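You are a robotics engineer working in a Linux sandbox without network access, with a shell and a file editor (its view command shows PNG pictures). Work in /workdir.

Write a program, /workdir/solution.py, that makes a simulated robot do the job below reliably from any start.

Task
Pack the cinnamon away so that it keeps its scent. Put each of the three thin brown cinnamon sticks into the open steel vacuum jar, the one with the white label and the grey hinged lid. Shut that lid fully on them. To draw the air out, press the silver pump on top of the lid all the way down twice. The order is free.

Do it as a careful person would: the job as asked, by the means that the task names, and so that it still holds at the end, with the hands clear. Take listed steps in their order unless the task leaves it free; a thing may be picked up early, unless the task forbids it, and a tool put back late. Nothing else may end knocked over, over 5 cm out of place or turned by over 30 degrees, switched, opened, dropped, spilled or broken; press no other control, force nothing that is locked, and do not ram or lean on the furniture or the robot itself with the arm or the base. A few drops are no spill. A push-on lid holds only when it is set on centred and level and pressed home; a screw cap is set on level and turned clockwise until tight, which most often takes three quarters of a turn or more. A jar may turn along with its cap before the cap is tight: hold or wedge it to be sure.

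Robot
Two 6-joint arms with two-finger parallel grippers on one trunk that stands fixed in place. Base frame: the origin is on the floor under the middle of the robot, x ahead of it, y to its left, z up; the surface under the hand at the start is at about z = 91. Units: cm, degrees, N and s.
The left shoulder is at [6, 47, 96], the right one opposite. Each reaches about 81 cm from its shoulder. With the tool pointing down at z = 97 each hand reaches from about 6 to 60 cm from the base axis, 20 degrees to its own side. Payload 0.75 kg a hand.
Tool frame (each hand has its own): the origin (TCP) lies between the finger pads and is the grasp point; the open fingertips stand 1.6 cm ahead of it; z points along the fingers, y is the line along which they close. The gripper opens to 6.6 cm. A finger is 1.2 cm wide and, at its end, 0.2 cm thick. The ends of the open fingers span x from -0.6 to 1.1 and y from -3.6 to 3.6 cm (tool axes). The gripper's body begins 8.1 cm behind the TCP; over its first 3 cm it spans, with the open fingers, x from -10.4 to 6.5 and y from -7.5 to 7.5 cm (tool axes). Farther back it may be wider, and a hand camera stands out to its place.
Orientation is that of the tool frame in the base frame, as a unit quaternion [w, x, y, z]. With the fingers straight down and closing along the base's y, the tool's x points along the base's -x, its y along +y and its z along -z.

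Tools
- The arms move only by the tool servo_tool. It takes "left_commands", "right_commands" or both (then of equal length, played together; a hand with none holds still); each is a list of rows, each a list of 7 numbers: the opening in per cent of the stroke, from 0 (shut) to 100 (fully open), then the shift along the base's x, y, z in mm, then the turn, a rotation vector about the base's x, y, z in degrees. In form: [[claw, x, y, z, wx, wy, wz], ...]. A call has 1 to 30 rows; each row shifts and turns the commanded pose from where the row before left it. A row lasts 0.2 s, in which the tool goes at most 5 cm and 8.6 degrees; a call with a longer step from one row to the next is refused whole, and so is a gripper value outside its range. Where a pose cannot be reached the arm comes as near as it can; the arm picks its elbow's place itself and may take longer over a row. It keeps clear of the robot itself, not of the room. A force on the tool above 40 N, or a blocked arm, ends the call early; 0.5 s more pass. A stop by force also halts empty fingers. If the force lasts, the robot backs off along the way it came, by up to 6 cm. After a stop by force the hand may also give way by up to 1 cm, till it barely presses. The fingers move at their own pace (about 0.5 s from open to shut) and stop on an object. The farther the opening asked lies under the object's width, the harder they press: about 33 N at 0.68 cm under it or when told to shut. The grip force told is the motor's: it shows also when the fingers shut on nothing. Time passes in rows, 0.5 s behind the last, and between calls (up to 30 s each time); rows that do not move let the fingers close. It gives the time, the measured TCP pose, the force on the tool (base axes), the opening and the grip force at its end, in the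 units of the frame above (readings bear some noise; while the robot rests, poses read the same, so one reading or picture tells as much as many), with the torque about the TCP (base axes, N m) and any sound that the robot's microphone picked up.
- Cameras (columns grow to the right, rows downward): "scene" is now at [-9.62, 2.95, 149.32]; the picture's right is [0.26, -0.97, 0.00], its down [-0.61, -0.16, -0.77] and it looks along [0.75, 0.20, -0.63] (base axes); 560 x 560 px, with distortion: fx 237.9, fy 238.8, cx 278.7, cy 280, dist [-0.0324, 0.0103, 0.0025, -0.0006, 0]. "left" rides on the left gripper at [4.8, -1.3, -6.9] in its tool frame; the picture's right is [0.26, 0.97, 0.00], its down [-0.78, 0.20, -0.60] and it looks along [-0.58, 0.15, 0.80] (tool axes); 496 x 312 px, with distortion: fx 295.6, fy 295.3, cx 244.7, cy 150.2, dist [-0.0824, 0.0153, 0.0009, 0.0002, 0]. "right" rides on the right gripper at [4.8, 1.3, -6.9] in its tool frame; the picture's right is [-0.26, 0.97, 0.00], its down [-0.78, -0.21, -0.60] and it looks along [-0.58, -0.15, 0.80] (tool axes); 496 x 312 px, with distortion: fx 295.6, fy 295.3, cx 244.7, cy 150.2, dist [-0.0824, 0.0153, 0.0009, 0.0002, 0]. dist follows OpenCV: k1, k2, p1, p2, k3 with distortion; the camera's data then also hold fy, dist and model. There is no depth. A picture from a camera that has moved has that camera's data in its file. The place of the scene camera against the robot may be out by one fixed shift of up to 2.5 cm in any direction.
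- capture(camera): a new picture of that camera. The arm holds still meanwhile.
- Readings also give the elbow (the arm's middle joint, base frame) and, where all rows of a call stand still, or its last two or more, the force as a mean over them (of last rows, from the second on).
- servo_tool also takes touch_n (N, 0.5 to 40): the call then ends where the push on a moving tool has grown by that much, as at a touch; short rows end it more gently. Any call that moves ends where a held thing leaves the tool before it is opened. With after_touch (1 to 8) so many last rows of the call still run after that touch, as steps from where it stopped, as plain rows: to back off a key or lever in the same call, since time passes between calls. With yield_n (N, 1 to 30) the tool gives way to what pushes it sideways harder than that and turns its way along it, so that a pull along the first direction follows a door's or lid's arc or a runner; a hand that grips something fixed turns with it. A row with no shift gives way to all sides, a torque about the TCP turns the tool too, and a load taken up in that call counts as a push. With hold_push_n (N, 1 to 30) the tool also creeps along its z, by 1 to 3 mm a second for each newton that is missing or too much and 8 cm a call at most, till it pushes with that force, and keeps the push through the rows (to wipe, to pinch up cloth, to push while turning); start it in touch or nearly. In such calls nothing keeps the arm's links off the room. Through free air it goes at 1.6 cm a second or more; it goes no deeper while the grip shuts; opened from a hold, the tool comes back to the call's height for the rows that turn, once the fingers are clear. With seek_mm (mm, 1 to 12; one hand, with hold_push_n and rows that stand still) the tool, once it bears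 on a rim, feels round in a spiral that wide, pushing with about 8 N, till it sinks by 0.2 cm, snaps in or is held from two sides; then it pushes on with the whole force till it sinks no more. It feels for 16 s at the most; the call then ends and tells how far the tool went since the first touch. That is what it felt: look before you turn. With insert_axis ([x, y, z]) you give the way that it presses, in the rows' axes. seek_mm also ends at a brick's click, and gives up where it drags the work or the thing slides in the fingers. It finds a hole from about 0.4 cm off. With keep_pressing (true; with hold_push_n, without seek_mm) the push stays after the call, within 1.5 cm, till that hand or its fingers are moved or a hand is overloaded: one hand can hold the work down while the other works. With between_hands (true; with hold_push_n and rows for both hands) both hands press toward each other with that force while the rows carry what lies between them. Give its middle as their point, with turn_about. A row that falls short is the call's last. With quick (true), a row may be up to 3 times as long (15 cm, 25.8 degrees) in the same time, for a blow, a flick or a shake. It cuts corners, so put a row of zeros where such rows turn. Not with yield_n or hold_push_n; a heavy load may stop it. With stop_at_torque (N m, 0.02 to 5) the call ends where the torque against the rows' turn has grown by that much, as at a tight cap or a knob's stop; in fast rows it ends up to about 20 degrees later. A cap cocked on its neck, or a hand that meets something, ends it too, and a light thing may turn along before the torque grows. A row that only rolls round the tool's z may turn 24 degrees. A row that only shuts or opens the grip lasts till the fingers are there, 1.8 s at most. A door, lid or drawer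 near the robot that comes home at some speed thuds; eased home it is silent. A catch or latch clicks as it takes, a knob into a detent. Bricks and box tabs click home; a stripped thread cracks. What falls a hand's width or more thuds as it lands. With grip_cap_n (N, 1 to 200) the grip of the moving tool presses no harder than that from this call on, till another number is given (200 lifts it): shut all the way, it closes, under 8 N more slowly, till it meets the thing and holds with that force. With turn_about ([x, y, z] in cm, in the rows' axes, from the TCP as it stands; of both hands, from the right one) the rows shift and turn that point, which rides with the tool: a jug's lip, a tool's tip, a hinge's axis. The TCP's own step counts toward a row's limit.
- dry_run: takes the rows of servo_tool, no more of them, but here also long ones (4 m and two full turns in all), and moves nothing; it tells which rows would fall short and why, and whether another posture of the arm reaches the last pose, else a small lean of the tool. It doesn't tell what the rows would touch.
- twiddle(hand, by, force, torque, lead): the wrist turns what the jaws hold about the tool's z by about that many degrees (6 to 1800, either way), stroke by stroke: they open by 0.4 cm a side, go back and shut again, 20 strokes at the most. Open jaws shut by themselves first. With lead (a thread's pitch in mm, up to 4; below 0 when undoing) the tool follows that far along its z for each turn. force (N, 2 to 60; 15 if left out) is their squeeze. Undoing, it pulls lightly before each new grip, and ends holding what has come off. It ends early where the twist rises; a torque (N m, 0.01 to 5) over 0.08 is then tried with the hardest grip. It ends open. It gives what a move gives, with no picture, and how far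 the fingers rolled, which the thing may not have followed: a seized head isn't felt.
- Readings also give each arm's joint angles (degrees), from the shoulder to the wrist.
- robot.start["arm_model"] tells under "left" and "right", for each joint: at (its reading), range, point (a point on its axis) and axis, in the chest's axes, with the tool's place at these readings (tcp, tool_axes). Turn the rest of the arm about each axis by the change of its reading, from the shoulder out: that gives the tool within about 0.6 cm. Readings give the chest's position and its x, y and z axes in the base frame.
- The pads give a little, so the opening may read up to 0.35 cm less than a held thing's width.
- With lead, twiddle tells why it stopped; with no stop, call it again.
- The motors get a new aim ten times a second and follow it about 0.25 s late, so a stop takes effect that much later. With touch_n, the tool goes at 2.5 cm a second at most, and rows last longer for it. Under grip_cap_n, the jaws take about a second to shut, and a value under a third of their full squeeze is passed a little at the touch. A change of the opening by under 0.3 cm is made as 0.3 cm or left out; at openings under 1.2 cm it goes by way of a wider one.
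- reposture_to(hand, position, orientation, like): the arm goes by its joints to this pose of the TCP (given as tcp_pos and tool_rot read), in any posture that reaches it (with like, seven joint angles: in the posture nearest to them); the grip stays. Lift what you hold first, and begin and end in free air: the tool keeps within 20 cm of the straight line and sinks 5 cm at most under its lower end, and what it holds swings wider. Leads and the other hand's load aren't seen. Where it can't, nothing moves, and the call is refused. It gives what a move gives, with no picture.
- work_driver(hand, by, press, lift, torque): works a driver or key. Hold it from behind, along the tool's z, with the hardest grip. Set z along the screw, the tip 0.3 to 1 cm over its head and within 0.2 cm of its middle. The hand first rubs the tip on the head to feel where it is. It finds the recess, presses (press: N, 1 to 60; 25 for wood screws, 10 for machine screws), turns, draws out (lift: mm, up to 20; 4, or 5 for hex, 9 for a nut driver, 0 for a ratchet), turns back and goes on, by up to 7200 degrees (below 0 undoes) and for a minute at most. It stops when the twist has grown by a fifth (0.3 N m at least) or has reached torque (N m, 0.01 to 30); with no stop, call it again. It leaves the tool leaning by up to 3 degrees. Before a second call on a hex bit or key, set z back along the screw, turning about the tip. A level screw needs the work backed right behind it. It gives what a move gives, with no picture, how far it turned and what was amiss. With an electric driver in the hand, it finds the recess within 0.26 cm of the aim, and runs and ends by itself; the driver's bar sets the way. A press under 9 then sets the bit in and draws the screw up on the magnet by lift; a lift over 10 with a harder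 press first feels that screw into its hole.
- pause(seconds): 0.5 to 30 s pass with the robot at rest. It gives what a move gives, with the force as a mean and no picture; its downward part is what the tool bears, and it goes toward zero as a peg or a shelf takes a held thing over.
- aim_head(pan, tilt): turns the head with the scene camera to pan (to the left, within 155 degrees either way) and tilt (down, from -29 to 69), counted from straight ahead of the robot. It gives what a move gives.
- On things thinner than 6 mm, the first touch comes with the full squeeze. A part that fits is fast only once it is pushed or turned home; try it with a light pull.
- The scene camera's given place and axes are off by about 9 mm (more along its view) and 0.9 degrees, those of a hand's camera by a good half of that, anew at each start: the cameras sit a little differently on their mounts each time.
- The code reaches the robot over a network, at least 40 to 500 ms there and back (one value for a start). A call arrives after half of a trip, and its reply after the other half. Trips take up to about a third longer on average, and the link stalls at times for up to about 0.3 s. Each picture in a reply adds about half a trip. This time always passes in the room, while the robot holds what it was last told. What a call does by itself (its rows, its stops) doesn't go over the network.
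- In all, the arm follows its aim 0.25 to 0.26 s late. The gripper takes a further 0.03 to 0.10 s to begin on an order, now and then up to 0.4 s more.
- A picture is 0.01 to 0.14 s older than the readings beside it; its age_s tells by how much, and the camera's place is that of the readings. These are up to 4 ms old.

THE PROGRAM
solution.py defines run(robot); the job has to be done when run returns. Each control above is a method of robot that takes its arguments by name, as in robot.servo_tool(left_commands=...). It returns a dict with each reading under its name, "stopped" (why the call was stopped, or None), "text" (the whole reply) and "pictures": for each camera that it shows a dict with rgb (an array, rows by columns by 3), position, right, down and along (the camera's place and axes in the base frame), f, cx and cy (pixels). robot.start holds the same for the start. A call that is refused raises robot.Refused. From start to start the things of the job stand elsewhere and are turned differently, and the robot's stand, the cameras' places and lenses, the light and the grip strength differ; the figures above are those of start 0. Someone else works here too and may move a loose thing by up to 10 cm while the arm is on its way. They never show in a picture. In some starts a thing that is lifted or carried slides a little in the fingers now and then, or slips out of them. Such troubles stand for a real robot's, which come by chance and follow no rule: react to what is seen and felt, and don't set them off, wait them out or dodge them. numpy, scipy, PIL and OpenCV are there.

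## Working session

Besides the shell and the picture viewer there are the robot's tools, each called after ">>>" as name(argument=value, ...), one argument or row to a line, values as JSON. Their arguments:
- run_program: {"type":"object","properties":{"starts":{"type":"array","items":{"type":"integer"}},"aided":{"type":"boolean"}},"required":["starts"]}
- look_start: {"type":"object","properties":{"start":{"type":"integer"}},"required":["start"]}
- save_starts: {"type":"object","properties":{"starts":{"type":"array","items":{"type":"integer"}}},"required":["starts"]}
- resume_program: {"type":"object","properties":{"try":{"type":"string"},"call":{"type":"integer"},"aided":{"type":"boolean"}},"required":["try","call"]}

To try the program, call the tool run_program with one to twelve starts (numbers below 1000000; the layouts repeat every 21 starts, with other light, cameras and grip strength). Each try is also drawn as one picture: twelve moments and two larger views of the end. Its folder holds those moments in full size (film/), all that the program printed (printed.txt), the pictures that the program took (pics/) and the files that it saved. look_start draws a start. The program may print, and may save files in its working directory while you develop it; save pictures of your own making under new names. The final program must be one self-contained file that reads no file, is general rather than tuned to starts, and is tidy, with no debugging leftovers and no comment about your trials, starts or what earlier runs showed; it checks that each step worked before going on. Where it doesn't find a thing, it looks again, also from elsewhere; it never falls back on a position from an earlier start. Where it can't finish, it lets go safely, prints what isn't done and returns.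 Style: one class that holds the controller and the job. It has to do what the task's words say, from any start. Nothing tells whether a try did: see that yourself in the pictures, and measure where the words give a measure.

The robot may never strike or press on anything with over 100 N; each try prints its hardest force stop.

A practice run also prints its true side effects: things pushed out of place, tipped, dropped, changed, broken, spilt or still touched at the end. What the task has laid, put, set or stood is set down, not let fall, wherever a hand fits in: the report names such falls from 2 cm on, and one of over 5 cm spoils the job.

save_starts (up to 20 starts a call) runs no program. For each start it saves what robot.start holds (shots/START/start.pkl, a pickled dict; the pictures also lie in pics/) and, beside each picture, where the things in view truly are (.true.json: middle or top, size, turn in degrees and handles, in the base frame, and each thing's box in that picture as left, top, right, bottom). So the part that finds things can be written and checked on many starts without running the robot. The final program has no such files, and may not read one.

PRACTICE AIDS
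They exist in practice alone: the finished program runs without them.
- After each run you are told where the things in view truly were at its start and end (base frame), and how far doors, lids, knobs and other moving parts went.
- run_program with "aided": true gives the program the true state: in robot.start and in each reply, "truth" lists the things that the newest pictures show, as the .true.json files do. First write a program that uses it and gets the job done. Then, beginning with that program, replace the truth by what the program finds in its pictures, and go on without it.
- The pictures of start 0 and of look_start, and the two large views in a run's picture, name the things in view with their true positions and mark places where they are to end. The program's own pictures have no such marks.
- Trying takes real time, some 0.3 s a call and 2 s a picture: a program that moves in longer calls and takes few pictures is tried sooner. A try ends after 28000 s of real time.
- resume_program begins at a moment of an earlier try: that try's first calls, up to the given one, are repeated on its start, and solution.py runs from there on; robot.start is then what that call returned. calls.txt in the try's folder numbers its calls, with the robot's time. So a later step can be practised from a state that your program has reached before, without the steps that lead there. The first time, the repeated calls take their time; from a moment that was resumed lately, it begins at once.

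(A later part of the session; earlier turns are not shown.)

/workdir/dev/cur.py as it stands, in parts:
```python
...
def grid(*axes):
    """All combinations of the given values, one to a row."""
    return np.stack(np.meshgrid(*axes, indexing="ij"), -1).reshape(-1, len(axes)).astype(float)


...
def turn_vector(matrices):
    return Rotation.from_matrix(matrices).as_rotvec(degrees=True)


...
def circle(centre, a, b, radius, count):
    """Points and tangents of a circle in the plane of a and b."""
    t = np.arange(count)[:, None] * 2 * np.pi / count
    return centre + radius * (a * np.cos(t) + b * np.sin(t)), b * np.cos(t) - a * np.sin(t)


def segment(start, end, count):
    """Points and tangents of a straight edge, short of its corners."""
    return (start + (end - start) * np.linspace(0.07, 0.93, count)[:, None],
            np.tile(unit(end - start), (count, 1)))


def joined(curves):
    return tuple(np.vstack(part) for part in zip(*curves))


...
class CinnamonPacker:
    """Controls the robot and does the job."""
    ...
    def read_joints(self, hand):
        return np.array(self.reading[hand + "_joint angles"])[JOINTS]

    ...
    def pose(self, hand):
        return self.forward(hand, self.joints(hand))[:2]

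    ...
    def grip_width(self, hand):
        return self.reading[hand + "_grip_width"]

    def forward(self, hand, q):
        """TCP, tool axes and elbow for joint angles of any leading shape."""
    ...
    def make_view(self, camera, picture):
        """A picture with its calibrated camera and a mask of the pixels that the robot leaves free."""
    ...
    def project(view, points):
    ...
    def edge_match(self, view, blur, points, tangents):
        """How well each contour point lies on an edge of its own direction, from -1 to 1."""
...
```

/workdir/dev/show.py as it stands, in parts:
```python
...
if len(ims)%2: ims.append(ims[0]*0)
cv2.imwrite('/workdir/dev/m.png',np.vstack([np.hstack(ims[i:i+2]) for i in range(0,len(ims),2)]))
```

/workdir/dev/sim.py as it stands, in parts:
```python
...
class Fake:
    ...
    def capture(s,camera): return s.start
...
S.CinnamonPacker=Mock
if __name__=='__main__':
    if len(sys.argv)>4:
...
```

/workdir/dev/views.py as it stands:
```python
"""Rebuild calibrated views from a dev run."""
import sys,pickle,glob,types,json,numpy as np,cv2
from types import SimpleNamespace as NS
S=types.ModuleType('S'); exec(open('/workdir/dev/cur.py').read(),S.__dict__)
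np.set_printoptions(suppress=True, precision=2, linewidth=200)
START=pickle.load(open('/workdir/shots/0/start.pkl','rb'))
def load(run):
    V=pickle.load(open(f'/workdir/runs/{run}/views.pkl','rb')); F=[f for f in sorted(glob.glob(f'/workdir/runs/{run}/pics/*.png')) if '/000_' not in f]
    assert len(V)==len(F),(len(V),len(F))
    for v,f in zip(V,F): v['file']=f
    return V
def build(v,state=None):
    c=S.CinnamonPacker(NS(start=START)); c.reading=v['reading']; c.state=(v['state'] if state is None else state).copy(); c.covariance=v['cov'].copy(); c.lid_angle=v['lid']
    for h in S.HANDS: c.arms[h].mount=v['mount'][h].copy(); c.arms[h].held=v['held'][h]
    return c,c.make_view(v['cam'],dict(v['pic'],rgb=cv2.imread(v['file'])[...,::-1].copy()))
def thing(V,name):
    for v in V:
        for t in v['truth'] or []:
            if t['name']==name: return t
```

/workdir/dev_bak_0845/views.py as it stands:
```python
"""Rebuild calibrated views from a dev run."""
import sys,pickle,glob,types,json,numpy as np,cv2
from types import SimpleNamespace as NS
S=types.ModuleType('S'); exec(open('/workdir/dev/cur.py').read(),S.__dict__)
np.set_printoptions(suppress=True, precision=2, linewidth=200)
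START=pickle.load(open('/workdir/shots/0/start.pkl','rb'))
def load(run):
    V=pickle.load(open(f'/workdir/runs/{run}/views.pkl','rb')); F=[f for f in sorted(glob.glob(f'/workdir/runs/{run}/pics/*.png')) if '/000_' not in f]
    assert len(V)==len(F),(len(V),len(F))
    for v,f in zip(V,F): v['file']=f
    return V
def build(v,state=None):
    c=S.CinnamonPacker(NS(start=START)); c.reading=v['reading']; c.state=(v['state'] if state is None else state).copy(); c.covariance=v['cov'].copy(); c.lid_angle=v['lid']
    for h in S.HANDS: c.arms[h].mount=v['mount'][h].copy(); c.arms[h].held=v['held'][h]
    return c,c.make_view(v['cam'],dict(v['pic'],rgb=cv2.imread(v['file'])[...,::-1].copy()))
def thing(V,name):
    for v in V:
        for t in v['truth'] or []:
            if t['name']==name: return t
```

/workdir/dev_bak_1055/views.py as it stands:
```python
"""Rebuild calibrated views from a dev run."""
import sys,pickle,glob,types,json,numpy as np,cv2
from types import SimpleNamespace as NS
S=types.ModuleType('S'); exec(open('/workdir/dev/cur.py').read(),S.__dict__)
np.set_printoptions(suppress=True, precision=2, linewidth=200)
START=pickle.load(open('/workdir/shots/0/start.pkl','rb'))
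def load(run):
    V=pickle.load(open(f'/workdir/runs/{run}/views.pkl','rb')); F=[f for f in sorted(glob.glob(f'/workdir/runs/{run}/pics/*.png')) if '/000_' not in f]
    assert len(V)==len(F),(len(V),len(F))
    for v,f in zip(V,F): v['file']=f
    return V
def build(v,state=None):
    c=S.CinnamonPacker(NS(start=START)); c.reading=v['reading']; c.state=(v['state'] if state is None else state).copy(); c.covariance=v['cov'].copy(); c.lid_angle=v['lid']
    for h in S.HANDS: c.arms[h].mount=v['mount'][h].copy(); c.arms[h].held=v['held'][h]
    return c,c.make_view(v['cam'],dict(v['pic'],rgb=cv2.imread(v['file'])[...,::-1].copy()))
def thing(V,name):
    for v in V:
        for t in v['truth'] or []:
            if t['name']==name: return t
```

```bash
cd /workdir; cat > dev/t_mount.py <<'EOF'
import sys; sys.path.insert(0,'/workdir/dev')
from views import *
def mount_fit(c,view,ret=False):
    hand=view.camera
    tcp,tool=c.pose(hand)
    corners=np.array([(1.35,1.11,-0.76),(0.8,0.25,1.57),(0.8,0,1.57),(-0.12,0,1.57),(-1.47,0.35,-2.32)])+S.Y*c.grip_width(hand)/2
    fingers=[tcp+corners*[1,s,1]@tool.T for s in (-1,1)]
    points,tangents=S.joined(S.segment(f[i],f[i+1],n) for f in fingers for i,n in ((0,10),(2,5),(3,12)))
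    shift=np.zeros(3)
    for blur,step,count in ((4,0.18,10),(3,0.1,2),(1.5,0.05,2),(0.7,0.025,2)):
        steps=np.arange(-count,count+1)*step
        shifts=shift+S.grid(steps,steps,1.3*steps[::2] if count>2 else 2*steps)@view.axes
        m=c.edge_match(view,blur,points-shifts[:,None],tangents)
        match=m.mean(1); shift=shifts[match.argmax()]
    m=m[match.argmax()]
    return match.max(),m[:27].mean(),m[27:].mean(),c.arms[hand].mount+shift@tool, points-shift
if __name__=='__main__':
  for run in sys.argv[1:]:
    V=load(run)
    for i,v in enumerate(V):
        if v['cam']=='scene': continue
        if v['reading'][v['cam']+'_grip_width']<6.3: continue
        v=dict(v,mount={h:np.zeros(3) for h in S.HANDS})
        c,view=build(v)
        r=mount_fit(c,view)
        print(run,i,v['cam'],'%.2f  %.2f %.2f'%r[:3],r[3])
EOF
OMP_NUM_THREADS=1 timeout 500 python dev/t_mount.py 018_start546015 018_start95921; ls runs | head -100 | tr '\n' ' '
```

```text
018_start546015 2 left 0.61  0.82 0.39 [-0.35  0.06  0.14]
018_start546015 6 left 0.63  0.49 0.77 [-0.42  0.32  0.99]
018_start546015 9 left 0.60  0.79 0.41 [-0.39  0.05  0.23]
018_start546015 13 left 0.62  0.36 0.87 [-0.26 -0.01  0.21]
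018_start546015 17 left 0.63  0.77 0.49 [-0.32  0.03  0.22]
018_start546015 21 left 0.62  0.36 0.87 [-0.4   0.29  1.01]
018_start546015 25 left 0.60  0.80 0.40 [-0.32  0.03  0.22]
018_start546015 29 left 0.62  0.36 0.88 [-0.24  0.04  0.28]
018_start546015 33 left 0.59  0.79 0.39 [-0.29  0.08  0.23]
018_start546015 37 left 0.56  0.22 0.89 [-0.18 -0.03  0.36]
018_start546015 41 left 0.64  0.80 0.48 [-0.27  0.07  0.25]
018_start546015 43 left 0.65  0.82 0.48 [-0.24  0.06  0.21]
018_start546015 45 left 0.74  0.80 0.67 [-0.27 -0.06  0.34]
018_start546015 47 right 0.78  0.79 0.77 [-0.19 -0.51  0.08]
018_start546015 49 right 0.80  0.77 0.83 [-0.19 -0.53  0.1 ]
018_start546015 51 right 0.87  0.88 0.86 [-0.32 -0.43  0.21]
018_start95921 1 left 0.92  0.91 0.93 [ 0.6   0.14 -0.05]
018_start95921 3 left 0.93  0.94 0.93 [ 0.63  0.07 -0.02]
018_start95921 5 left 0.79  0.87 0.71 [0.29 0.13 0.06]
018_start95921 8 right 0.43  0.53 0.34 [0.45 0.28 0.83]
018_start95921 12 right 0.74  0.62 0.87 [ 0.97  0.18 -0.41]
018_start95921 14 right 0.77  0.65 0.88 [ 1.01  0.14 -0.41]
018_start95921 16 right 0.55  0.29 0.81 [0.38 0.34 0.73]
003_start2 004_start2 005_start2 006_start2 007_start5 008_start0 008_start14 008_start7 008_start9 009_start0 009_start12 009_start7 010_start22 010_start23 010_start24 010_start25 010_start26 010_start27 010_start29 010_start31 010_start32 010_start34 010_start35 010_start40 011_start20 011_start21 011_start22 011_start25 011_start28 011_start29 011_start33 011_start36 011_start37 011_start38 011_start39 011_start40 012_start25 012_start28 012_start29 012_start36 013_start42 013_start43 013_start46 013_start47 013_start50 013_start52 013_start54 013_start59 013_start60 013_start61 013_start62 013_start67 014_start109 014_start130 014_start68 014_start69 014_start70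 014_start71 014_start88 014_start92 015_start7 016_start0 016_start13 016_start16 016_start2 016_start3 016_start9 017_start1101 017_start16320 017_start202 017_start210147 017_start3166 017_start420241 017_start546015 017_start63022 017_start6584 017_start700005 017_start945149 017_start95921 018_start546015 018_start95921 
```

>>> save_starts(
  starts=[546015,95921],
)

```text
shots/546015: start.pkl, pics/000_scene.true.json, pics/000_right.true.json, pics/000_left.true.json
shots/95921: start.pkl, pics/000_scene.true.json, pics/000_right.true.json, pics/000_left.true.json
```

```bash
cd /workdir; ls shots | tr '\n' ' '; ls runs/018_start546015/pics | head -8; cat runs/018_start546015/pics/000_left.json; cat dev/devlog.py
```

```text
0 1 10 11 12 13 14 15 16 17 18 19 2 20 21 22 23 24 25 26 27 28 29 3 30 31 32 33 34 35 36 37 38 39 4 5 546015 6 7 8 9 95921 000_left.json
000_left.png
000_right.json
000_right.png
000_scene.json
000_scene.png
001_scene.json
001_scene.png


# ===== dev only =====
import threading as _th, os as _os, time as _tm, traceback as _tb, pickle as _pk
np.set_printoptions(suppress=True, precision=2, linewidth=220)
WATCH_S = 2400
_LOG = []
_DEPTH = [0]
_VIEWS = []
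_SEEN = set()
def _log(*a):
    with open('log.txt', 'a') as f: f.write('  ' * _DEPTH[0] + ' '.join(str(x) for x in a) + '\n')
def _fmt(x):
    if isinstance(x, SimpleNamespace):
        if hasattr(x, 'cost'): return f'<{x.hand} cost {x.cost:.1f} {x.choice.round(1)}>'
        return f'<{x.camera}#{getattr(x, "n", "")}>'
    if isinstance(x, np.ndarray): return str(x.round(2)) if x.size <= 6 else f'arr{x.shape}'
    if isinstance(x, (list, tuple)): return '[' + ' '.join(_fmt(y) for y in x) + ']'
    if isinstance(x, (float, np.floating)): return f'{x:.2f}'
    return str(x)
def _wrap(name, enter=False, extra=None):
    f = getattr(CinnamonPacker, name)
    def g(self, *a, **k):
        if enter: _log(f'> {name}', *map(_fmt, a), 't=%.0f' % self.reading['t'])
        _DEPTH[0] += enter
        try: r = f(self, *a, **k)
        except RuntimeError as e:
            _DEPTH[0] -= enter; _log(f'! {name}: {e}'); raise
        _DEPTH[0] -= enter
        if not enter or r is not None or extra: _log('<' * enter + name, *([] if enter else map(_fmt, a[:2])), '->', _fmt(r), extra(self, r, *a) if extra else '')
        return r
    setattr(CinnamonPacker, name, g)
def _st(self, r, hand, wp, *a):
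    tcp, tool, _ = self.forward(hand, np.atleast_2d(wp)[-1]); tip = self.fingertip(hand)
    return f"tip {tip} err {tip - tcp - tool @ FINGERTIP} F {self.reading[hand + '_wrist_force']} w {self.grip_width(hand)} t {self.reading['t']}"
for _n in ('calibrate', 'pack_stick', 'pick', 'nudge', 'place', 'shut_lid', 'work_pump', 'search_sticks', 'lay_down', 'survey', 'check_jar', 'press', 'travel'): _wrap(_n, True)
for _n in ('find_sticks', 'plan_grasp', 'plan_nudging', 'plan_placing', 'plan_laying', 'plan_shutting', 'plan_pumping', 'plan_look', 'track_jar', 'calibrate_mount'): _wrap(_n)
_wrap('follow', False, _st)
_wrap('grip', False, lambda s, r, h, o: s.grip_width(h))
_wrap('measure_lid', False, lambda s, r, v: s.lid_angle)
for _n in ('follow_jar', 'search_jar'): _wrap(_n, False, lambda s, r, v: f'jar {s.state[JAR]} cam {s.state[:6]} L {s.state[6:12]} R {s.state[12:18]}')
_look0 = CinnamonPacker.look
def _look(self, camera):
    reply = self.robot.capture(camera=camera)
    v = self.make_view(camera, reply['pictures'][camera]); v.n = len(_VIEWS)
    _VIEWS.append(dict(cam=camera, pic={k: x for k, x in reply['pictures'][camera].items() if k != 'rgb'}, truth=reply.get('truth'),
                       reading={k: x for k, x in self.reading.items() if k not in ('pictures', 'truth', 'text', 'arm_model')},
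                       state=self.state.copy(), cov=self.covariance.copy(), lid=self.lid_angle,
                       mount={h: self.arms[h].mount.copy() for h in HANDS}, held={h: self.arms[h].held for h in HANDS}))
    for t in reply.get('truth') or []:
        key = (t['name'], *np.round(t.get('centre', t.get('top', [0, 0, 0])), 0).tolist(), round(t.get('yaw', 0) / 4))
        if camera == 'scene' and key not in _SEEN and ('jar' in t['name'] or 'cinnamon' in t['name']):
            _SEEN.add(key); _log('TRUE', t['name'], t.get('centre', t.get('top')), round((t.get('yaw', 0) + 90) % 360, 1))
    return v
CinnamonPacker.look = _look
_servo0 = CinnamonPacker.servo
def _servo(self, hand, steps):
    try: _servo0(self, hand, steps)
    finally:
        for l in self.reading.get('text', '').split('\n'):
            if ('heard' in l or 'stop' in l.lower()) and 'so far' not in l: _log('TEXT', l[:300])
CinnamonPacker.servo = _servo
def run(robot):
    def dog():
        t0 = _tm.time()
        while _tm.time() - t0 < WATCH_S: _tm.sleep(5)
        print('WATCHDOG', flush=True); _os._exit(3)
    _th.Thread(target=dog, daemon=True).start()
    c = CinnamonPacker(robot)
    try: c.work()
    finally:
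        _pk.dump(_VIEWS, open('views.pkl', 'wb')); print('end: packed', c.packed, 'strokes', c.strokes, 't', c.reading['t'], 'pics', len(_VIEWS))
```

```bash
cd /workdir; cat > dev/t_mount2.py <<'EOF'
import sys; sys.path.insert(0,'/workdir/dev')
from views import *
from t_mount import mount_fit
import os
ims=[]
for s in sorted(map(int,os.listdir('/workdir/shots'))):
    st=pickle.load(open(f'/workdir/shots/{s}/start.pkl','rb'))
    c=S.CinnamonPacker(NS(start=st))
    out=[]
    for h in S.HANDS:
        view=c.make_view(h,st['pictures'][h])
        r=mount_fit(c,view)
        out.append('%s %.2f  %.2f %.2f %s'%(h,*r[:3],r[3]))
        if r[0]<0.7:
            im=np.ascontiguousarray(view.rgb[...,::-1]).copy()
            for p in c.project(view,r[4]): cv2.circle(im,tuple(p.round().astype(int).tolist()),1,(0,255,0),-1)
            cv2.putText(im,f'{s} {h} {r[0]:.2f}',(5,20),0,0.6,(0,0,255),2); ims.append(im)
    print(s,' | '.join(out))
ims=ims[:12]
while len(ims)%3: ims.append(np.zeros_like(ims[0]))
cv2.imwrite('/workdir/dev/m.png',np.vstack([np.hstack(ims[i:i+3]) for i in range(0,len(ims),3)]))
EOF
OMP_NUM_THREADS=1 timeout 550 python dev/t_mount2.py
```

```text
0 left 0.90  0.89 0.92 [-0.03  0.78  0.22] | right 0.89  0.84 0.94 [-0.12 -0.33 -0.03]
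1 left 0.90  0.91 0.89 [ 0.56 -0.2  -0.85] | right 0.92  0.93 0.91 [-0.3  -0.45  0.28]
2 left 0.93  0.92 0.93 [-0.08 -0.14 -0.43] | right 0.92  0.89 0.95 [-0.64 -0.14  0.62]
3 left 0.92  0.90 0.95 [ 0.35 -0.09 -0.44] | right 0.94  0.92 0.97 [ 0.15 -0.01  0.36]
4 left 0.90  0.89 0.91 [-0.31  0.06  0.16] | right 0.84  0.77 0.92 [-0.47 -0.84  1.25]
5 left 0.86  0.85 0.87 [ 0.79 -0.21 -0.62] | right 0.90  0.86 0.93 [-0.49  0.43 -0.15]
6 left 0.92  0.92 0.93 [ 0.07  0.22 -0.7 ] | right 0.92  0.92 0.93 [0.2  0.03 0.42]
7 left 0.91  0.91 0.91 [0.27 0.14 0.69] | right 0.91  0.90 0.92 [-0.66 -0.71  0.29]
8 left 0.91  0.91 0.91 [-0.53 -0.15  0.29] | right 0.87  0.86 0.88 [ 0.59  0.24 -0.63]
9 left 0.93  0.95 0.91 [-0.82 -0.32  0.7 ] | right 0.89  0.86 0.93 [ 0.71  0.27 -0.67]
10 left 0.89  0.90 0.88 [-0.49 -0.11  0.13] | right 0.87  0.83 0.91 [-0.72 -0.22  0.92]
11 left 0.91  0.91 0.90 [ 0.27 -0.12 -0.03] | right 0.85  0.78 0.93 [0.32 0.37 0.24]
12 left 0.89  0.86 0.93 [ 0.09 -0.07 -0.05] | right 0.93  0.92 0.94 [-0.48 -0.85  0.01]
13 left 0.90  0.94 0.86 [ 0.16  0.46 -0.31] | right 0.92  0.91 0.93 [-0.27  0.56  0.25]
14 left 0.89  0.86 0.91 [-0.19  0.34  0.72] | right 0.92  0.93 0.90 [ 0.1   0.26 -0.86]
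15 left 0.91  0.90 0.91 [-0.07 -0.12 -0.03] | right 0.90  0.89 0.90 [ 1.32 -0.32 -1.05]
16 left 0.87  0.88 0.85 [ 0.08 -0.1  -0.05] | right 0.83  0.83 0.83 [ 0.44 -0.6  -0.07]
17 left 0.87  0.87 0.87 [-0.28 -0.03  0.57] | right 0.93  0.91 0.95 [-0.46  0.39  0.08]
18 left 0.91  0.90 0.92 [ 0.14  0.04 -1.07] | right 0.91  0.91 0.90 [0.29 0.42 0.29]
19 left 0.91  0.94 0.87 [-0.38 -0.51  0.28] | right 0.81  0.75 0.88 [-0.79  0.27  1.11]
20 left 0.90  0.87 0.93 [ 0.18 -0.63 -0.45] | right 0.79  0.73 0.85 [-1.15 -0.3   0.74]
21 left 0.89  0.88 0.89 [ 0.28 -0.63 -0.57] | right 0.81  0.77 0.86 [ 0.01 -0.37 -0.65]
22 left 0.91  0.91 0.91 [ 1.   -0.24 -0.52] | right 0.92  0.93 0.91 [ 0.32 -0.07 -0.18]
23 left 0.94  0.94 0.95 [-0.03 -0.18 -0.51] | right 0.92  0.92 0.91 [-0.14  0.44 -0.54]
24 left 0.91  0.91 0.91 [-0.43  0.3   0.93] | right 0.94  0.94 0.95 [ 0.07 -0.17  0.54]
25 left 0.93  0.93 0.94 [ 0.55  0.65 -0.1 ] | right 0.88  0.83 0.93 [-0.83 -0.2   0.07]
26 left 0.93  0.92 0.94 [-0.46  0.42  0.36] | right 0.90  0.86 0.93 [-0.12 -0.35 -0.15]
27 left 0.92  0.92 0.91 [-0.14  0.38  0.01] | right 0.93  0.95 0.90 [ 0.14  0.41 -0.93]
28 left 0.87  0.89 0.84 [-0.94  0.09  0.87] | right 0.94  0.94 0.95 [-0.23 -0.22  0.25]
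29 left 0.89  0.86 0.93 [-0.54  0.19  0.29] | right 0.85  0.79 0.91 [-0.15 -0.52  0.63]
30 left 0.93  0.91 0.94 [ 1.08 -0.23 -1.39] | right 0.93  0.90 0.95 [ 1.04 -0.36 -0.67]
31 left 0.91  0.90 0.91 [-0.4   0.29  1.01] | right 0.84  0.85 0.83 [ 0.76  0.68 -0.49]
32 left 0.85  0.86 0.85 [ 0.12 -0.17  0.18] | right 0.85  0.79 0.92 [ 0.33  0.46 -0.45]
33 left 0.90  0.91 0.89 [-0.39 -0.16  0.15] | right 0.92  0.93 0.91 [-0.35  0.44 -0.04]
34 left 0.85  0.91 0.79 [-0.45  0.63 -0.17] | right 0.88  0.88 0.89 [0.62 0.24 0.36]
35 left 0.89  0.88 0.90 [-0.3  -0.08  0.19] | right 0.90  0.89 0.92 [-0.16 -0.28 -0.56]
36 left 0.92  0.91 0.93 [ 0.46 -0.31 -0.44] | right 0.93  0.93 0.94 [ 0.19 -0.24 -0.12]
37 left 0.87  0.90 0.84 [-0.47 -0.25 -0.04] | right 0.86  0.83 0.89 [ 0.26 -0.65 -0.24]
38 left 0.91  0.90 0.92 [-0.02 -0.26 -0.28] | right 0.93  0.92 0.93 [-0.13  0.02 -0.22]
39 left 0.90  0.92 0.88 [ 0.05 -0.09 -0.14] | right 0.92  0.93 0.92 [-1.04  0.07  1.07]
95921 left 0.91  0.91 0.91 [0.19 0.19 0.04] | right 0.90  0.91 0.89 [ 0.86  0.18 -0.45]
546015 left 0.77  0.80 0.75 [-0.27 -0.03  0.33] | right 0.90  0.90 0.91 [-0.22 -0.46  0.15]Traceback (most recent call last):
  File "/workdir/dev/t_mount2.py", line 21, in <module>
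    cv2.imwrite('/workdir/dev/m.png',np.vstack([np.hstack(ims[i:i+3]) for i in range(0,len(ims),3)]))
                                     ~~~~~~~~~^^^^^^^^^^^^^^^^^^^^^^^^^^^^^^^^^^^^^^^^^^^^^^^^^^^^^^
    return _nx.concatenate(arrs, 0, dtype=dtype, casting=casting)
           ~~~~~~~~~~~~~~~^^^^^^^^^^^^^^^^^^^^^^^^^^^^^^^^^^^^^^^
ValueError: need at least one array to concatenate
```

```bash
cd /workdir; cat > dev/t_fk.py <<'EOF'
import sys; sys.path.insert(0,'/workdir/dev')
from views import *
from scipy.spatial.transform import Rotation as R
for run in sys.argv[1:]:
    V=load(run)
    for i,v in enumerate(V):
        h=v['cam']
        if h=='scene': continue
        c=S.CinnamonPacker(NS(start=START)); c.reading=v['reading']
        tcp,tool,_=c.forward(h,c.read_joints(h))
        p=np.array(v['reading'][h+'_tcp_pos']); w,x,y,z=v['reading'][h+'_tool_rot']; T=R.from_quat([x,y,z,w]).as_matrix()
        cam=np.array(v['pic']['position'])
        ax=np.array([v['pic'][k] for k in ('right','down','along')])
        print(i,h,'fk-read',(tcp-p)@T,S.turn_vector(T.T@tool),'cam in read',(cam-p)@T,'in fk',(cam-tcp)@tool,(ax@tool)[2],'w',v['reading'][h+'_grip_width'], 'age',v['pic'].get('age_s'))
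EOF
OMP_NUM_THREADS=1 timeout 500 python dev/t_fk.py 018_start95921; python - <<'EOF'
import pickle
for s in (0,95921,546015):
    st=pickle.load(open(f'/workdir/shots/{s}/start.pkl','rb'))
    print(st['arm_model']['left']['point'][1], st['chest position'], st['chest axes'])
EOF
```

```text
1 left fk-read [ 0.    0.08 -0.05] [-0.01  0.07  0.  ] cam in read [ 4.54 -1.18 -6.89] in fk [ 4.55 -1.26 -6.83] [-0.58  0.15  0.8 ] w 6.6 age 0.041
3 left fk-read [ 0.    0.08 -0.05] [-0.01  0.07  0.  ] cam in read [ 4.53 -1.12 -6.92] in fk [ 4.54 -1.2  -6.86] [-0.58  0.15  0.8 ] w 6.6 age 0.049
5 left fk-read [ 0.05 -0.06 -0.01] [-0.05  0.1   0.09] cam in read [ 4.92 -1.36 -6.92] in fk [ 4.88 -1.3  -6.9 ] [-0.58  0.15  0.8 ] w 6.6 age 0.028
8 right fk-read [ 0.03  0.02 -0.  ] [ 0.03  0.12 -0.05] cam in read [ 4.81  1.32 -6.96] in fk [ 4.79  1.3  -6.95] [-0.58 -0.15  0.8 ] w 6.6 age 0.047
12 right fk-read [-0.05  0.05 -0.01] [-0.09  0.04 -0.06] cam in read [ 4.72  1.29 -7.03] in fk [ 4.77  1.25 -7.02] [-0.58 -0.15  0.8 ] w 6.6 age 0.047
14 right fk-read [-0.05  0.05 -0.01] [-0.09  0.04 -0.06] cam in read [ 4.69  1.33 -7.01] in fk [ 4.74  1.29 -7.  ] [-0.58 -0.15  0.8 ] w 6.6 age 0.036
16 right fk-read [0.   0.02 0.01] [0.09 0.   0.01] cam in read [ 4.82  1.25 -7.06] in fk [ 4.81  1.22 -7.07] [-0.58 -0.15  0.8 ] w 6.6 age 0.048
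19 left fk-read [-0.04 -0.02 -0.05] [ 0.04  0.1  -0.01] cam in read [ 4.76 -1.46 -6.84] in fk [ 4.81 -1.45 -6.78] [-0.58  0.15  0.8 ] w 3.0 age 0.051
22 left fk-read [-0.01 -0.05  0.06] [0.05 0.09 0.15] cam in read [ 4.74 -1.4  -6.85] in fk [ 4.75 -1.38 -6.9 ] [-0.58  0.15  0.8 ] w 0.63 age 0.055
28 left fk-read [-0.01  0.06  0.  ] [-0.03  0.02  0.04] cam in read [ 4.63 -1.22 -6.9 ] in fk [ 4.64 -1.28 -6.9 ] [-0.58  0.15  0.8 ] w 3.07 age 0.037
30 left fk-read [-0.04 -0.08  0.03] [-0.06 -0.01  0.15] cam in read [ 4.88 -1.44 -6.83] in fk [ 4.91 -1.36 -6.86] [-0.58  0.16  0.8 ] w 0.73 age 0.05
36 right fk-read [ 0.02  0.02 -0.02] [-0.05  0.02 -0.05] cam in read [ 4.9   1.17 -6.96] in fk [ 4.88  1.16 -6.94] [-0.58 -0.15  0.8 ] w 3.4 age 0.042
38 right fk-read [ 0.03  0.06 -0.01] [ 0.02 -0.01 -0.09] cam in read [ 4.85  1.26 -7.01] in fk [ 4.81  1.21 -7.  ] [-0.58 -0.15  0.8 ] w 0.73 age 0.035
[6.0, 47.0, 0.0] [-0.02, -0.0, 96.02] [[1.0, 0.0, 0.0], [0.0, 1.0, 0.0], [0.0, 0.0, 1.0]]
[6.0, 47.0, 0.0] [0.0, 0.0, 96.01] [[1.0, 0.0, 0.0], [0.0, 1.0, 0.0], [0.0, 0.0, 1.0]]
[6.0, 47.0, 0.0] [-0.0, -0.01, 96.01] [[1.0, 0.0, 0.0], [0.0, 1.0, 0.0], [0.0, 0.0, 1.0]]
```

```bash
cd /workdir; cat > dev/t_fk2.py <<'EOF'
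import sys; sys.path.insert(0,'/workdir/dev')
from views import *
from scipy.spatial.transform import Rotation as R
np.set_printoptions(precision=3)
for run in sys.argv[1:]:
  V=load(run)
  for h in S.HANDS:
    A=[];b=[];rots=[];Ts=[]
    for i,v in enumerate(V):
        if v['cam']!=h: continue
        p=np.array(v['reading'][h+'_tcp_pos']); w,x,y,z=v['reading'][h+'_tool_rot']; T=R.from_quat([x,y,z,w]).as_matrix()
        cam=np.array(v['pic']['position']); ax=np.array([v['pic'][k] for k in ('right','down','along')])
        A.append(np.c_[T,np.eye(3)]); b.append(cam-p); rots.append(ax@T); Ts.append(T)
    A=np.vstack(A); b=np.concatenate(b); x=np.linalg.lstsq(A,b,rcond=None)[0]
    rv=np.array([S.turn_vector(r.T@rots[0]) for r in rots])
    print(run,h,len(rots),'tool',x[:3],'base',x[3:],'res',np.abs(A@x-b).max().round(3),'rot spread',rv.std(0))
EOF
OMP_NUM_THREADS=1 timeout 500 python dev/t_fk2.py 018_start95921 018_start546015 016_start0 016_start13 016_start16 016_start2 014_start68 014_start69
```

```text
018_start95921 left 7 tool [ 4.803 -1.213 -6.981] base [-0.146 -0.183 -0.081] res 0.096 rot spread [0.117 0.086 0.131]
018_start95921 right 6 tool [ 4.768  1.153 -7.   ] base [-0.069  0.123  0.012] res 0.066 rot spread [0.092 0.202 0.074]
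018_start546015 left 17 tool [ 4.779 -1.262 -6.933] base [ 0.086  0.024 -0.078] res 0.087 rot spread [0.095 0.122 0.059]
018_start546015 right 5 tool [ 4.831  1.298 -7.061] base [0.067 0.134 0.008] res 0.134 rot spread [0.087 0.062 0.179]
016_start0 left 10 tool [ 4.756 -1.253 -6.929] base [ 0.144 -0.054 -0.057] res 0.093 rot spread [0.091 0.102 0.137]
016_start0 right 9 tool [ 4.799  1.27  -7.003] base [0.047 0.104 0.046] res 0.08 rot spread [0.094 0.055 0.123]
016_start13 left 10 tool [ 4.768 -1.263 -6.895] base [-0.074  0.042 -0.01 ] res 0.126 rot spread [0.114 0.075 0.205]
016_start13 right 9 tool [ 4.795  1.268 -6.808] base [-0.044  0.048  0.205] res 0.118 rot spread [0.088 0.127 0.185]
016_start16 left 11 tool [ 4.753 -1.267 -6.933] base [ 0.089 -0.077 -0.045] res 0.103 rot spread [0.12  0.159 0.183]
016_start16 right 8 tool [ 4.816  1.281 -6.935] base [0.027 0.048 0.079] res 0.061 rot spread [0.139 0.132 0.075]
016_start2 left 9 tool [ 4.776 -1.249 -6.893] base [-0.093  0.075 -0.028] res 0.117 rot spread [0.088 0.1   0.073]
016_start2 right 5 tool [ 4.756  1.244 -6.845] base [-0.074  0.023  0.199] res 0.116 rot spread [0.13  0.085 0.095]
014_start68 left 7 tool [ 4.797 -1.249 -6.972] base [-0.083 -0.16  -0.113] res 0.073 rot spread [0.118 0.143 0.25 ]
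014_start68 right 5 tool [ 4.772  1.279 -6.715] base [-0.144 -0.113  0.232] res 0.077 rot spread [0.165 0.109 0.188]
014_start69 left 7 tool [ 4.789 -1.25  -6.963] base [-0.125  0.003 -0.079] res 0.065 rot spread [0.091 0.099 0.099]
014_start69 right 6 tool [ 4.748  1.273 -6.878] base [-0.08   0.024  0.147] res 0.096 rot spread [0.146 0.181 0.065]
```

```bash
cd /workdir; grep -n -i -B3 -A6 "stop" runs/017_start95921/calls.txt | cut -c1-220 | head -50; cat runs/017_start95921/printed.txt; ls runs/017_start95921 runs/017_start95921/film; wc -l runs/017_start95921/calls.txt
```

```text
Setback: stopped in row 7 (right hand): the force on the tool passed its limit at 46 N (the readings are from after the stop); the commanded pose is now the measured one
runs/017_start95921:
calls.txt
film
film.png
pics
printed.txt
solution.py

runs/017_start95921/film:
00_0s.png
01_23s.png
02_53s.png
03_76s.png
04_103s.png
05_140s.png
06_186s.png
07_233s.png
08_246s.png
09_274s.png
10_287s.png
11_310s.png
150 runs/017_start95921/calls.txt
```

```bash
cd /workdir; grep -n "TRUE\|plan_grasp\|> pick\|> place\|plan_placing" runs/018_start95921/log.txt | cut -c1-200 | head -60
```

```text
5:    TRUE cinnamon stick [39.3, 11.0, 91.4] 247.0
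6:    TRUE vacuum jar [39.0, -6.7, 97.5] 284.0
7:    TRUE cinnamon stick [32.5, 18.5, 91.4] 121.0
8:    TRUE cinnamon stick [42.5, -16.9, 91.4] 331.0
9:    TRUE vacuum jar lid [41.2, -15.5, 109.6] 90
88:    TRUE vacuum jar pump [42.0, -18.8, 108.3] 90
121:  plan_grasp left [38.2  10.83 65.42  0.99] -> <left cost 0.0 [-0.2  0.3 -1.8 -0.   0.7]> 
122:  plan_grasp right [38.2  10.83 65.42  0.99] -> <right cost 4.5 [-41.6  -0.4 -35.7  -0.1   0.4]> 
123:  plan_grasp left [ 31.55  18.29 123.65   0.95] -> <left cost 0.0 [-0.1  0.   0.2 -0.   0.6]> 
124:  plan_grasp right [ 31.55  18.29 123.65   0.95] -> <right cost 6.4 [-43.5  -0.8 -37.5  -0.5   0. ]> 
125:  plan_grasp left [ 41.5  -16.7  151.46   0.88] -> <left cost 1449.4 [-47.7  -1.5 -43.5  -1.4   0.5]> 
126:  plan_grasp right [ 41.5  -16.7  151.46   0.88] -> <right cost 1.3 [ 35.3   0.2 -11.8   0.3   1. ]> 
127:  plan_placing left [[ 3.78  0.    1.29]
130:  > pick <left cost 0.0 [-0.1  0.   0.2 -0.   0.6]> t=58
140:    plan_grasp left [ 31.94  18.5  120.     1.  ] -> <left cost 0.0 [ 0.  -0.  -0.2  0.   0.6]> 
153:  plan_placing left [[ 3.8  0.   1.3]
155:  > place <left cost 3.8 [-59.7  48.1   7.    1.1  -0.5   0.1   0.6]> t=86
159:        TRUE cinnamon stick [36.6, 7.6, 103.6] 118.0
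166:      TRUE cinnamon stick [38.5, -4.4, 110.0] 117.0
174:    plan_placing left [[ 3.8  0.   1.3]
180:      TRUE cinnamon stick [39.6, -6.8, 104.3] 123.0
195:    TRUE cinnamon stick [38.5, -5.9, 91.9] 22.0
203:  plan_grasp left [38.18 10.84 65.64  0.99] -> <left cost 0.0 [-0.7  0.3 -1.7  0.   0.7]> 
204:  plan_grasp right [38.18 10.84 65.64  0.99] -> <right cost 4.5 [-41.1  -0.5 -35.7  -0.2   0.3]> 
205:  plan_grasp left [ 41.46 -16.7  152.11   0.92] -> <left cost 1478.7 [-48.   -0.7 -40.9  -1.3   0.7]> 
206:  plan_grasp right [ 41.46 -16.7  152.11   0.92] -> <right cost 1.3 [ 34.6  -0.3 -12.8   0.4   0.6]> 
207:  plan_placing left [[ 3.83  0.    1.25]
210:  > pick <left cost 0.0 [-0.7  0.3 -1.7  0.   0.7]> t=112
232:    plan_grasp left [38.85 10.81 65.51  0.95] -> <left cost 0.1 [ 3.5  0.4 -8.4 -0.   0.7]> 
243:  plan_placing left [[ 3.77  0.    1.51]
245:  > place <left cost 3.9 [-63.5  53.1  -3.1  -0.   -1.5  -0.1   0. ]> t=141
249:      TRUE cinnamon stick [38.6, -8.0, 110.1] 300.0
257:    plan_placing left [[ 3.77  0.    1.51]
262:      TRUE cinnamon stick [38.6, -7.9, 104.2] 305.0
277:    TRUE cinnamon stick [39.5, -3.9, 92.4] 319.0
278:    TRUE cinnamon stick [38.5, -6.0, 91.9] 140.0
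286:  plan_grasp left [ 41.43 -16.68 153.45   0.87] -> <left cost 1467.8 [-47.5  -0.4 -40.6  -1.5   0.9]> 
287:  plan_grasp right [ 41.43 -16.68 153.45   0.87] -> <right cost 1.4 [ 34.7  -0.1 -13.9   0.4   0.8]> 
288:  plan_placing right [[ 3.51  0.    3.52]
291:  > pick <right cost 1.4 [ 34.7  -0.1 -13.9   0.4   0.8]> t=165
313:    plan_grasp right [ 41.77 -16.18 151.85   1.  ] -> <right cost 1.3 [ 34.6   0.5 -14.5   0.3   0.8]> 
326:  plan_placing right [[ 3.41  0.    3.45]
328:  > place <right cost 2.7 [ 5.9 35.2  1.4  1.6  0.3  2.   0.9]> t=197
332:      TRUE cinnamon stick [35.5, -7.2, 110.0] 5.0
340:    plan_placing right [[ 3.41  0.    3.45]
345:      TRUE cinnamon stick [40.6, -6.7, 101.9] 4.0
359:    TRUE cinnamon stick [39.5, -3.8, 92.4] 262.0
360:    TRUE cinnamon stick [39.5, -5.4, 93.0] 40.0
417:    TRUE cinnamon stick [39.4, -5.4, 93.0] 39.0
418:    TRUE vacuum jar lid [38.9, -6.5, 105.0] 90
419:    TRUE vacuum jar pump [38.9, -6.6, 108.6] 90
```

```bash
cd /workdir; sed -n 291,326p runs/018_start95921/log.txt | cut -c1-190; sed -n 72,100p runs/017_start95921/calls.txt | cut -c1-200; python - <<'EOF'
import json
for t in json.load(open('/workdir/shots/95921/pics/000_scene.true.json')) if True else []:
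    print(t if not isinstance(t,dict) else {k:v for k,v in t.items() if k!='box'})
EOF
```

```text
  > pick <right cost 1.4 [ 34.7  -0.1 -13.9   0.4   0.8]> t=165
    grip right 3.39 -> None 3.4
    > travel right [23.74 34.13 66.31 30.99 95.53 62.8 ] t=170
      follow right arr(49, 6) -> None tip [ 43.68 -35.48 107.39] err [-0.21  0.01  0.15] F [-15.1, -4.1, -8.6] w 3.4 t 173.5
      > check_jar t=174
        track_jar <scene#33> -> 0.59 
        track_jar <scene#33> -> 0.59 
        follow_jar <scene#33> -> True jar [ 38.06  -6.6  283.01] cam [-1.    0.2   1.69 -0.1  -0.21  0.27] L [ 1.33  0.17  0.15 -1.74 -0.49  4.44] R [ 0.89  0.14 -0.06  0.74  0.15 -0.63]
      <check_jar -> False 
      follow right arr(24, 6) -> None tip [ 48.27 -27.62 101.83] err [-0.21 -0.01 -0.03] F [-17.6, -7.7, -6.8] w 3.4 t 176.4
      > check_jar t=176
        track_jar <scene#34> -> 0.59 
        track_jar <scene#34> -> 0.59 
        follow_jar <scene#34> -> True jar [ 38.07  -6.6  283.01] cam [-1.    0.2   1.69 -0.1  -0.21  0.27] L [ 1.33  0.17  0.15 -1.74 -0.49  4.44] R [ 0.89  0.14 -0.06  0.74  0.15 -0.63]
      <check_jar -> False 
      follow right arr(64, 6) -> None tip [ 43.52 -18.23  94.16] err [ 0.12 -0.   -0.33] F [23.8, 8.2, 0.8] w 3.4 t 180.4
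    > check_jar t=180
      track_jar <scene#35> -> 0.57 
      track_jar <scene#35> -> 0.57 
      follow_jar <scene#35> -> True jar [ 38.07  -6.61 283.01] cam [-1.    0.2   1.69 -0.1  -0.21  0.27] L [ 1.33  0.17  0.15 -1.74 -0.49  4.44] R [ 0.89  0.14 -0.06  0.74  0.15 -0.63]
    <check_jar -> False 
    find_sticks <right#36> [ 41.43 -16.68 153.45   0.87] -> [[ 41.77 -16.18 151.85   1.  ]] 
    plan_grasp right [ 41.77 -16.18 151.85   1.  ] -> <right cost 1.3 [ 34.6   0.5 -14.5   0.3   0.8]> 
    grip right 3.41 -> None 3.4
    follow right arr(2, 6) -> None tip [ 42.95 -16.94  93.1 ] err [0.22 0.04 0.25] F [23.4, 9.5, -0.3] w 3.4 t 185.0
    follow right [25.08 33.35 70.82 31.89 90.07 63.48] -> None tip [ 42.62 -16.98  92.7 ] err [-0.1  -0.   -0.15] F [23.7, 9.9, -0.5] w 3.4 t 186.1
    > press right [ 42.74 -16.99  92.05] arr(3, 3) 0.50 0.25 6 t=186
      follow right arr(3, 6) -> None tip [ 42.15 -16.38  91.43] err [ 0.25 -0.18  0.53] F [18.3, 2.9, 16.2] w 3.43 t 188.7
      follow right [[26.29 33.82 74.36 32.26 86.05 62.33]] -> None tip [ 42.13 -16.36  91.43] err [ 0.23 -0.16  0.77] F [17.7, 2.0, 18.9] w 3.46 t 189.8
    <press -> True 
    follow right [[26.29 33.33 73.67 32.23 87.05 62.96]] -> None tip [ 41.87 -16.1   91.8 ] err [-0.03  0.1   0.37] F [-5.6, -2.5, -6.7] w 3.4 t 191.3
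    follow right [[26.29 33.42 73.81 32.23 86.86 62.83]] -> None tip [ 42.03 -16.13  91.7 ] err [0.13 0.07 0.43] F [4.7, 1.2, 3.9] w 3.4 t 192.6
    grip right 1.50 -> None 1.49
    grip right 0 -> None 0.73
    follow right arr(4, 6) -> None tip [ 43.46 -17.7   94.7 ] err [-0.09  0.06  0.2 ] F [-21.6, -7.9, -2.6] w 0.73 t 197.1
  plan_placing right [[ 3.41  0.    3.45]
72 144.8 s servo_tool
73 151.9 s servo_tool
74 153.1 s servo_tool
75 154.4 s servo_tool
76 154.8 s capture
77 159.4 s servo_tool
78 163.5 s servo_tool
79 163.9 s capture
80 166.1 s servo_tool
81 166.6 s capture
82 169.3 s servo_tool
83 173.0 s servo_tool
84 175.2 s servo_tool
85 175.6 s capture
86 179.6 s servo_tool
87 182.8 s servo_tool
88 183.2 s capture
89 185.4 s servo_tool
90 185.8 s capture
91 189.5 s servo_tool
92 189.9 s capture
93 190.9 s capture
94 192.5 s servo_tool
95 194.0 s servo_tool
96 195.2 s servo_tool
97 197.3 s servo_tool
98 198.4 s servo_tool
99 200.1 s servo_tool
100 201.4 s servo_tool
time_s
things
```

```bash
cd /workdir; ls runs/017_start95921/pics/*.png | sed 's/.*\///' | tr '\n' ' '; echo; sed -n 100,125p runs/017_start95921/calls.txt | tr '\n' ';'; python - <<'EOF'
import json
for t in json.load(open('/workdir/shots/95921/pics/000_scene.true.json'))['things']:
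    print({k:v for k,v in t.items() if k!='box'})
EOF
```

```text
000_left.png 000_right.png 000_scene.png 001_scene.png 004_left.png 005_scene.png 006_left.png 009_scene.png 010_left.png 013_scene.png 015_scene.png 017_right.png 018_scene.png 019_right.png 021_scene.png 022_right.png 025_scene.png 029_scene.png 031_scene.png 032_left.png 045_scene.png 047_scene.png 048_left.png 052_scene.png 058_scene.png 062_scene.png 064_scene.png 065_left.png 080_scene.png 081_left.png 084_scene.png 091_scene.png 095_scene.png 097_scene.png 101_scene.png 104_scene.png 106_scene.png 108_scene.png 109_right.png 122_scene.png 123_right.png 126_scene.png 132_scene.png 133_scene.png 136_scene.png 138_scene.png 140_scene.png 151_scene.png 152_scene.png 155_scene.png 157_scene.png 159_scene.png 164_scene.png 170_scene.png 
100 201.4 s servo_tool;101 202.7 s servo_tool;102 204.4 s servo_tool;103 212.4 s servo_tool;104 212.8 s capture;105 213.8 s capture;106 216.2 s servo_tool;107 219.1 s servo_tool;108 219.6 s capture;109 221.9 s servo_tool;110 225.4 s servo_tool;111 230.5 s servo_tool;112 233.0 s servo_tool;113 233.4 s capture;114 235.4 s capture;115 240.7 s servo_tool;116 243.3 s servo_tool;117 243.7 s capture;118 245.9 s servo_tool;119 246.4 s capture;120 248.4 s servo_tool;121 248.8 s capture;122 251.8 s servo_tool;123 253.9 s servo_tool;124 255.8 s servo_tool;125 257.6 s servo_tool;{'name': 'cinnamon stick', 'centre': [39.3, 11.0, 91.4], 'size': [1.1, 7.0, 0.9], 'yaw': 157.0, 'tilt': 0, 'foot_top_z': [91.0, 91.9]}
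{'name': 'vacuum jar', 'centre': [39.0, -6.7, 97.5], 'size': [11.6, 11.2, 13.0], 'yaw': -166.0, 'tilt': 0, 'foot_top_z': [91.0, 104.0]}
{'name': 'cinnamon stick', 'centre': [32.5, 18.5, 91.4], 'size': [1.1, 7.0, 0.9], 'yaw': 31.0, 'tilt': 0, 'foot_top_z': [91.0, 91.9]}
{'name': 'cinnamon stick', 'centre': [42.5, -16.9, 91.4], 'size': [1.1, 7.0, 0.9], 'yaw': -119.0, 'tilt': 0, 'foot_top_z': [91.0, 91.9]}
{'name': 'vacuum jar lid', 'centre': [41.2, -15.5, 109.6], 'handles': [[41.7, -17.5, 116.0]], 'moves': 'turns', 'axis': [0.97, 0.24, 0.0], 'pivot': [40.5, -12.6, 104.1], 'now': 110.0, 'shut_open': [0.0, 110.0]}
{'name': 'bread slice', 'centre': [38.3, -43.5, 92.9], 'corners': [[34.1, -38.6, 93.2], [34.1, -48.4, 93.2], [43.2, -48.3, 93.2], [43.2, -38.7, 93.2]], 'top_z': 93.5}
{'name': 'sponge', 'centre': [38.0, 40.0, 92.5], 'corners': [[34.7, 44.3, 92.7], [35.5, 35.2, 92.7], [41.3, 35.7, 92.7], [40.5, 44.8, 92.7]], 'top_z': 94.0}
{'name': 'bread board', 'centre': [38.5, -37.0, 91.6], 'size': [27.0, 14.0, 1.2], 'yaw': 90.0, 'tilt': 0, 'foot_top_z': [91.0, 92.2]}
{'name': 'bread slice', 'centre': [38.3, -30.5, 92.9], 'corners': [[34.1, -25.6, 93.2], [34.1, -35.4, 93.2], [43.2, -35.3, 93.2], [43.2, -25.7, 93.2]], 'top_z': 93.5}
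{'name': 'toaster browning dial', 'centre': [51.2, -43.0, 94.8], 'handles': [[51.1, -43.0, 94.8]], 'moves': 'turns', 'axis': [1.0, 0.0, 0.0], 'pivot': [51.8, -43.0, 94.8], 'now': 100.0, 'shut_open': [0.0, 250.0]}
{'name': 'toaster cancel button', 'centre': [51.5, -37.0, 94.8], 'handles': [[51.4, -37.0, 94.8]], 'moves': 'slides', 'axis': [1.0, 0.0, 0.0], 'now': -0.0, 'shut_open': [0.0, 0.2]}
{'name': 'toaster lever', 'centre': [62.1, -40.0, 103.6], 'handles': [[50.2, -40.0, 107.3]], 'moves': 'slides', 'axis': [0.0, 0.0, -1.0], 'now': -0.0, 'shut_open': [0.0, 7.6]}
{'name': 'toaster', 'centre': [65.2, -40.0, 100.5], 'size': [17.0, 27.0, 19.0], 'yaw': -90.0, 'tilt': 0, 'foot_top_z': [91.0, 110.0]}
{'name': 'plate drawer', 'centre': [50.3, -46.1, 76.6], 'handles': [[28.9, -46.1, 78.8]], 'moves': 'slides', 'axis': [-1.0, 0.0, 0.0], 'now': 0.0, 'shut_open': [0.0, 39.0]}
```

```bash
cd /workdir; python - <<'EOF'
import glob
calls=[l.split() for l in open('runs/017_start95921/calls.txt') if l[0].isdigit()]
caps=[c for c in calls if c[3]=='capture']
pics=[f.split('/')[-1] for f in sorted(glob.glob('runs/017_start95921/pics/*.png')) if '/000_' not in f]
print(len(caps),len(pics))
print([(c[0],c[1],p) for c,p in zip(caps,pics)][28:40])
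EOF
head -3 runs/017_start95921/calls.txt; ls runs/017_start95921/pics | grep -v png | tr '\n' ' '
```

```text
51 51
[('76', '154.8', '091_scene.png'), ('79', '163.9', '095_scene.png'), ('81', '166.6', '097_scene.png'), ('85', '175.6', '101_scene.png'), ('88', '183.2', '104_scene.png'), ('90', '185.8', '106_scene.png'), ('92', '189.9', '108_scene.png'), ('93', '190.9', '109_right.png'), ('104', '212.8', '122_scene.png'), ('105', '213.8', '123_right.png'), ('108', '219.6', '126_scene.png'), ('113', '233.4', '132_scene.png')]
1 0.2 s capture
2 7.3 s servo_tool
3 7.7 s capture
000_left.json 000_right.json 000_scene.json 001_scene.json 004_left.json 005_scene.json 006_left.json 009_scene.json 010_left.json 013_scene.json 015_scene.json 017_right.json 018_scene.json 019_right.json 021_scene.json 022_right.json 025_scene.json 029_scene.json 031_scene.json 032_left.json 045_scene.json 047_scene.json 048_left.json 052_scene.json 058_scene.json 062_scene.json 064_scene.json 065_left.json 080_scene.json 081_left.json 084_scene.json 091_scene.json 095_scene.json 097_scene.json 101_scene.json 104_scene.json 106_scene.json 108_scene.json 109_right.json 122_scene.json 123_right.json 126_scene.json 132_scene.json 133_scene.json 136_scene.json 138_scene.json 140_scene.json 151_scene.json 152_scene.json 155_scene.json 157_scene.json 159_scene.json 164_scene.json 170_scene.json 
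```

```bash
cd /workdir; cat > solution.py <<'EOF'
def run(robot):
    s = robot.start
    for k in s:
        if k.startswith('right') or k in ('t', 'stopped'): print(k, s[k])
    robot.capture(camera='scene'); robot.capture(camera='right')
EOF
```

```text
(no output)
```

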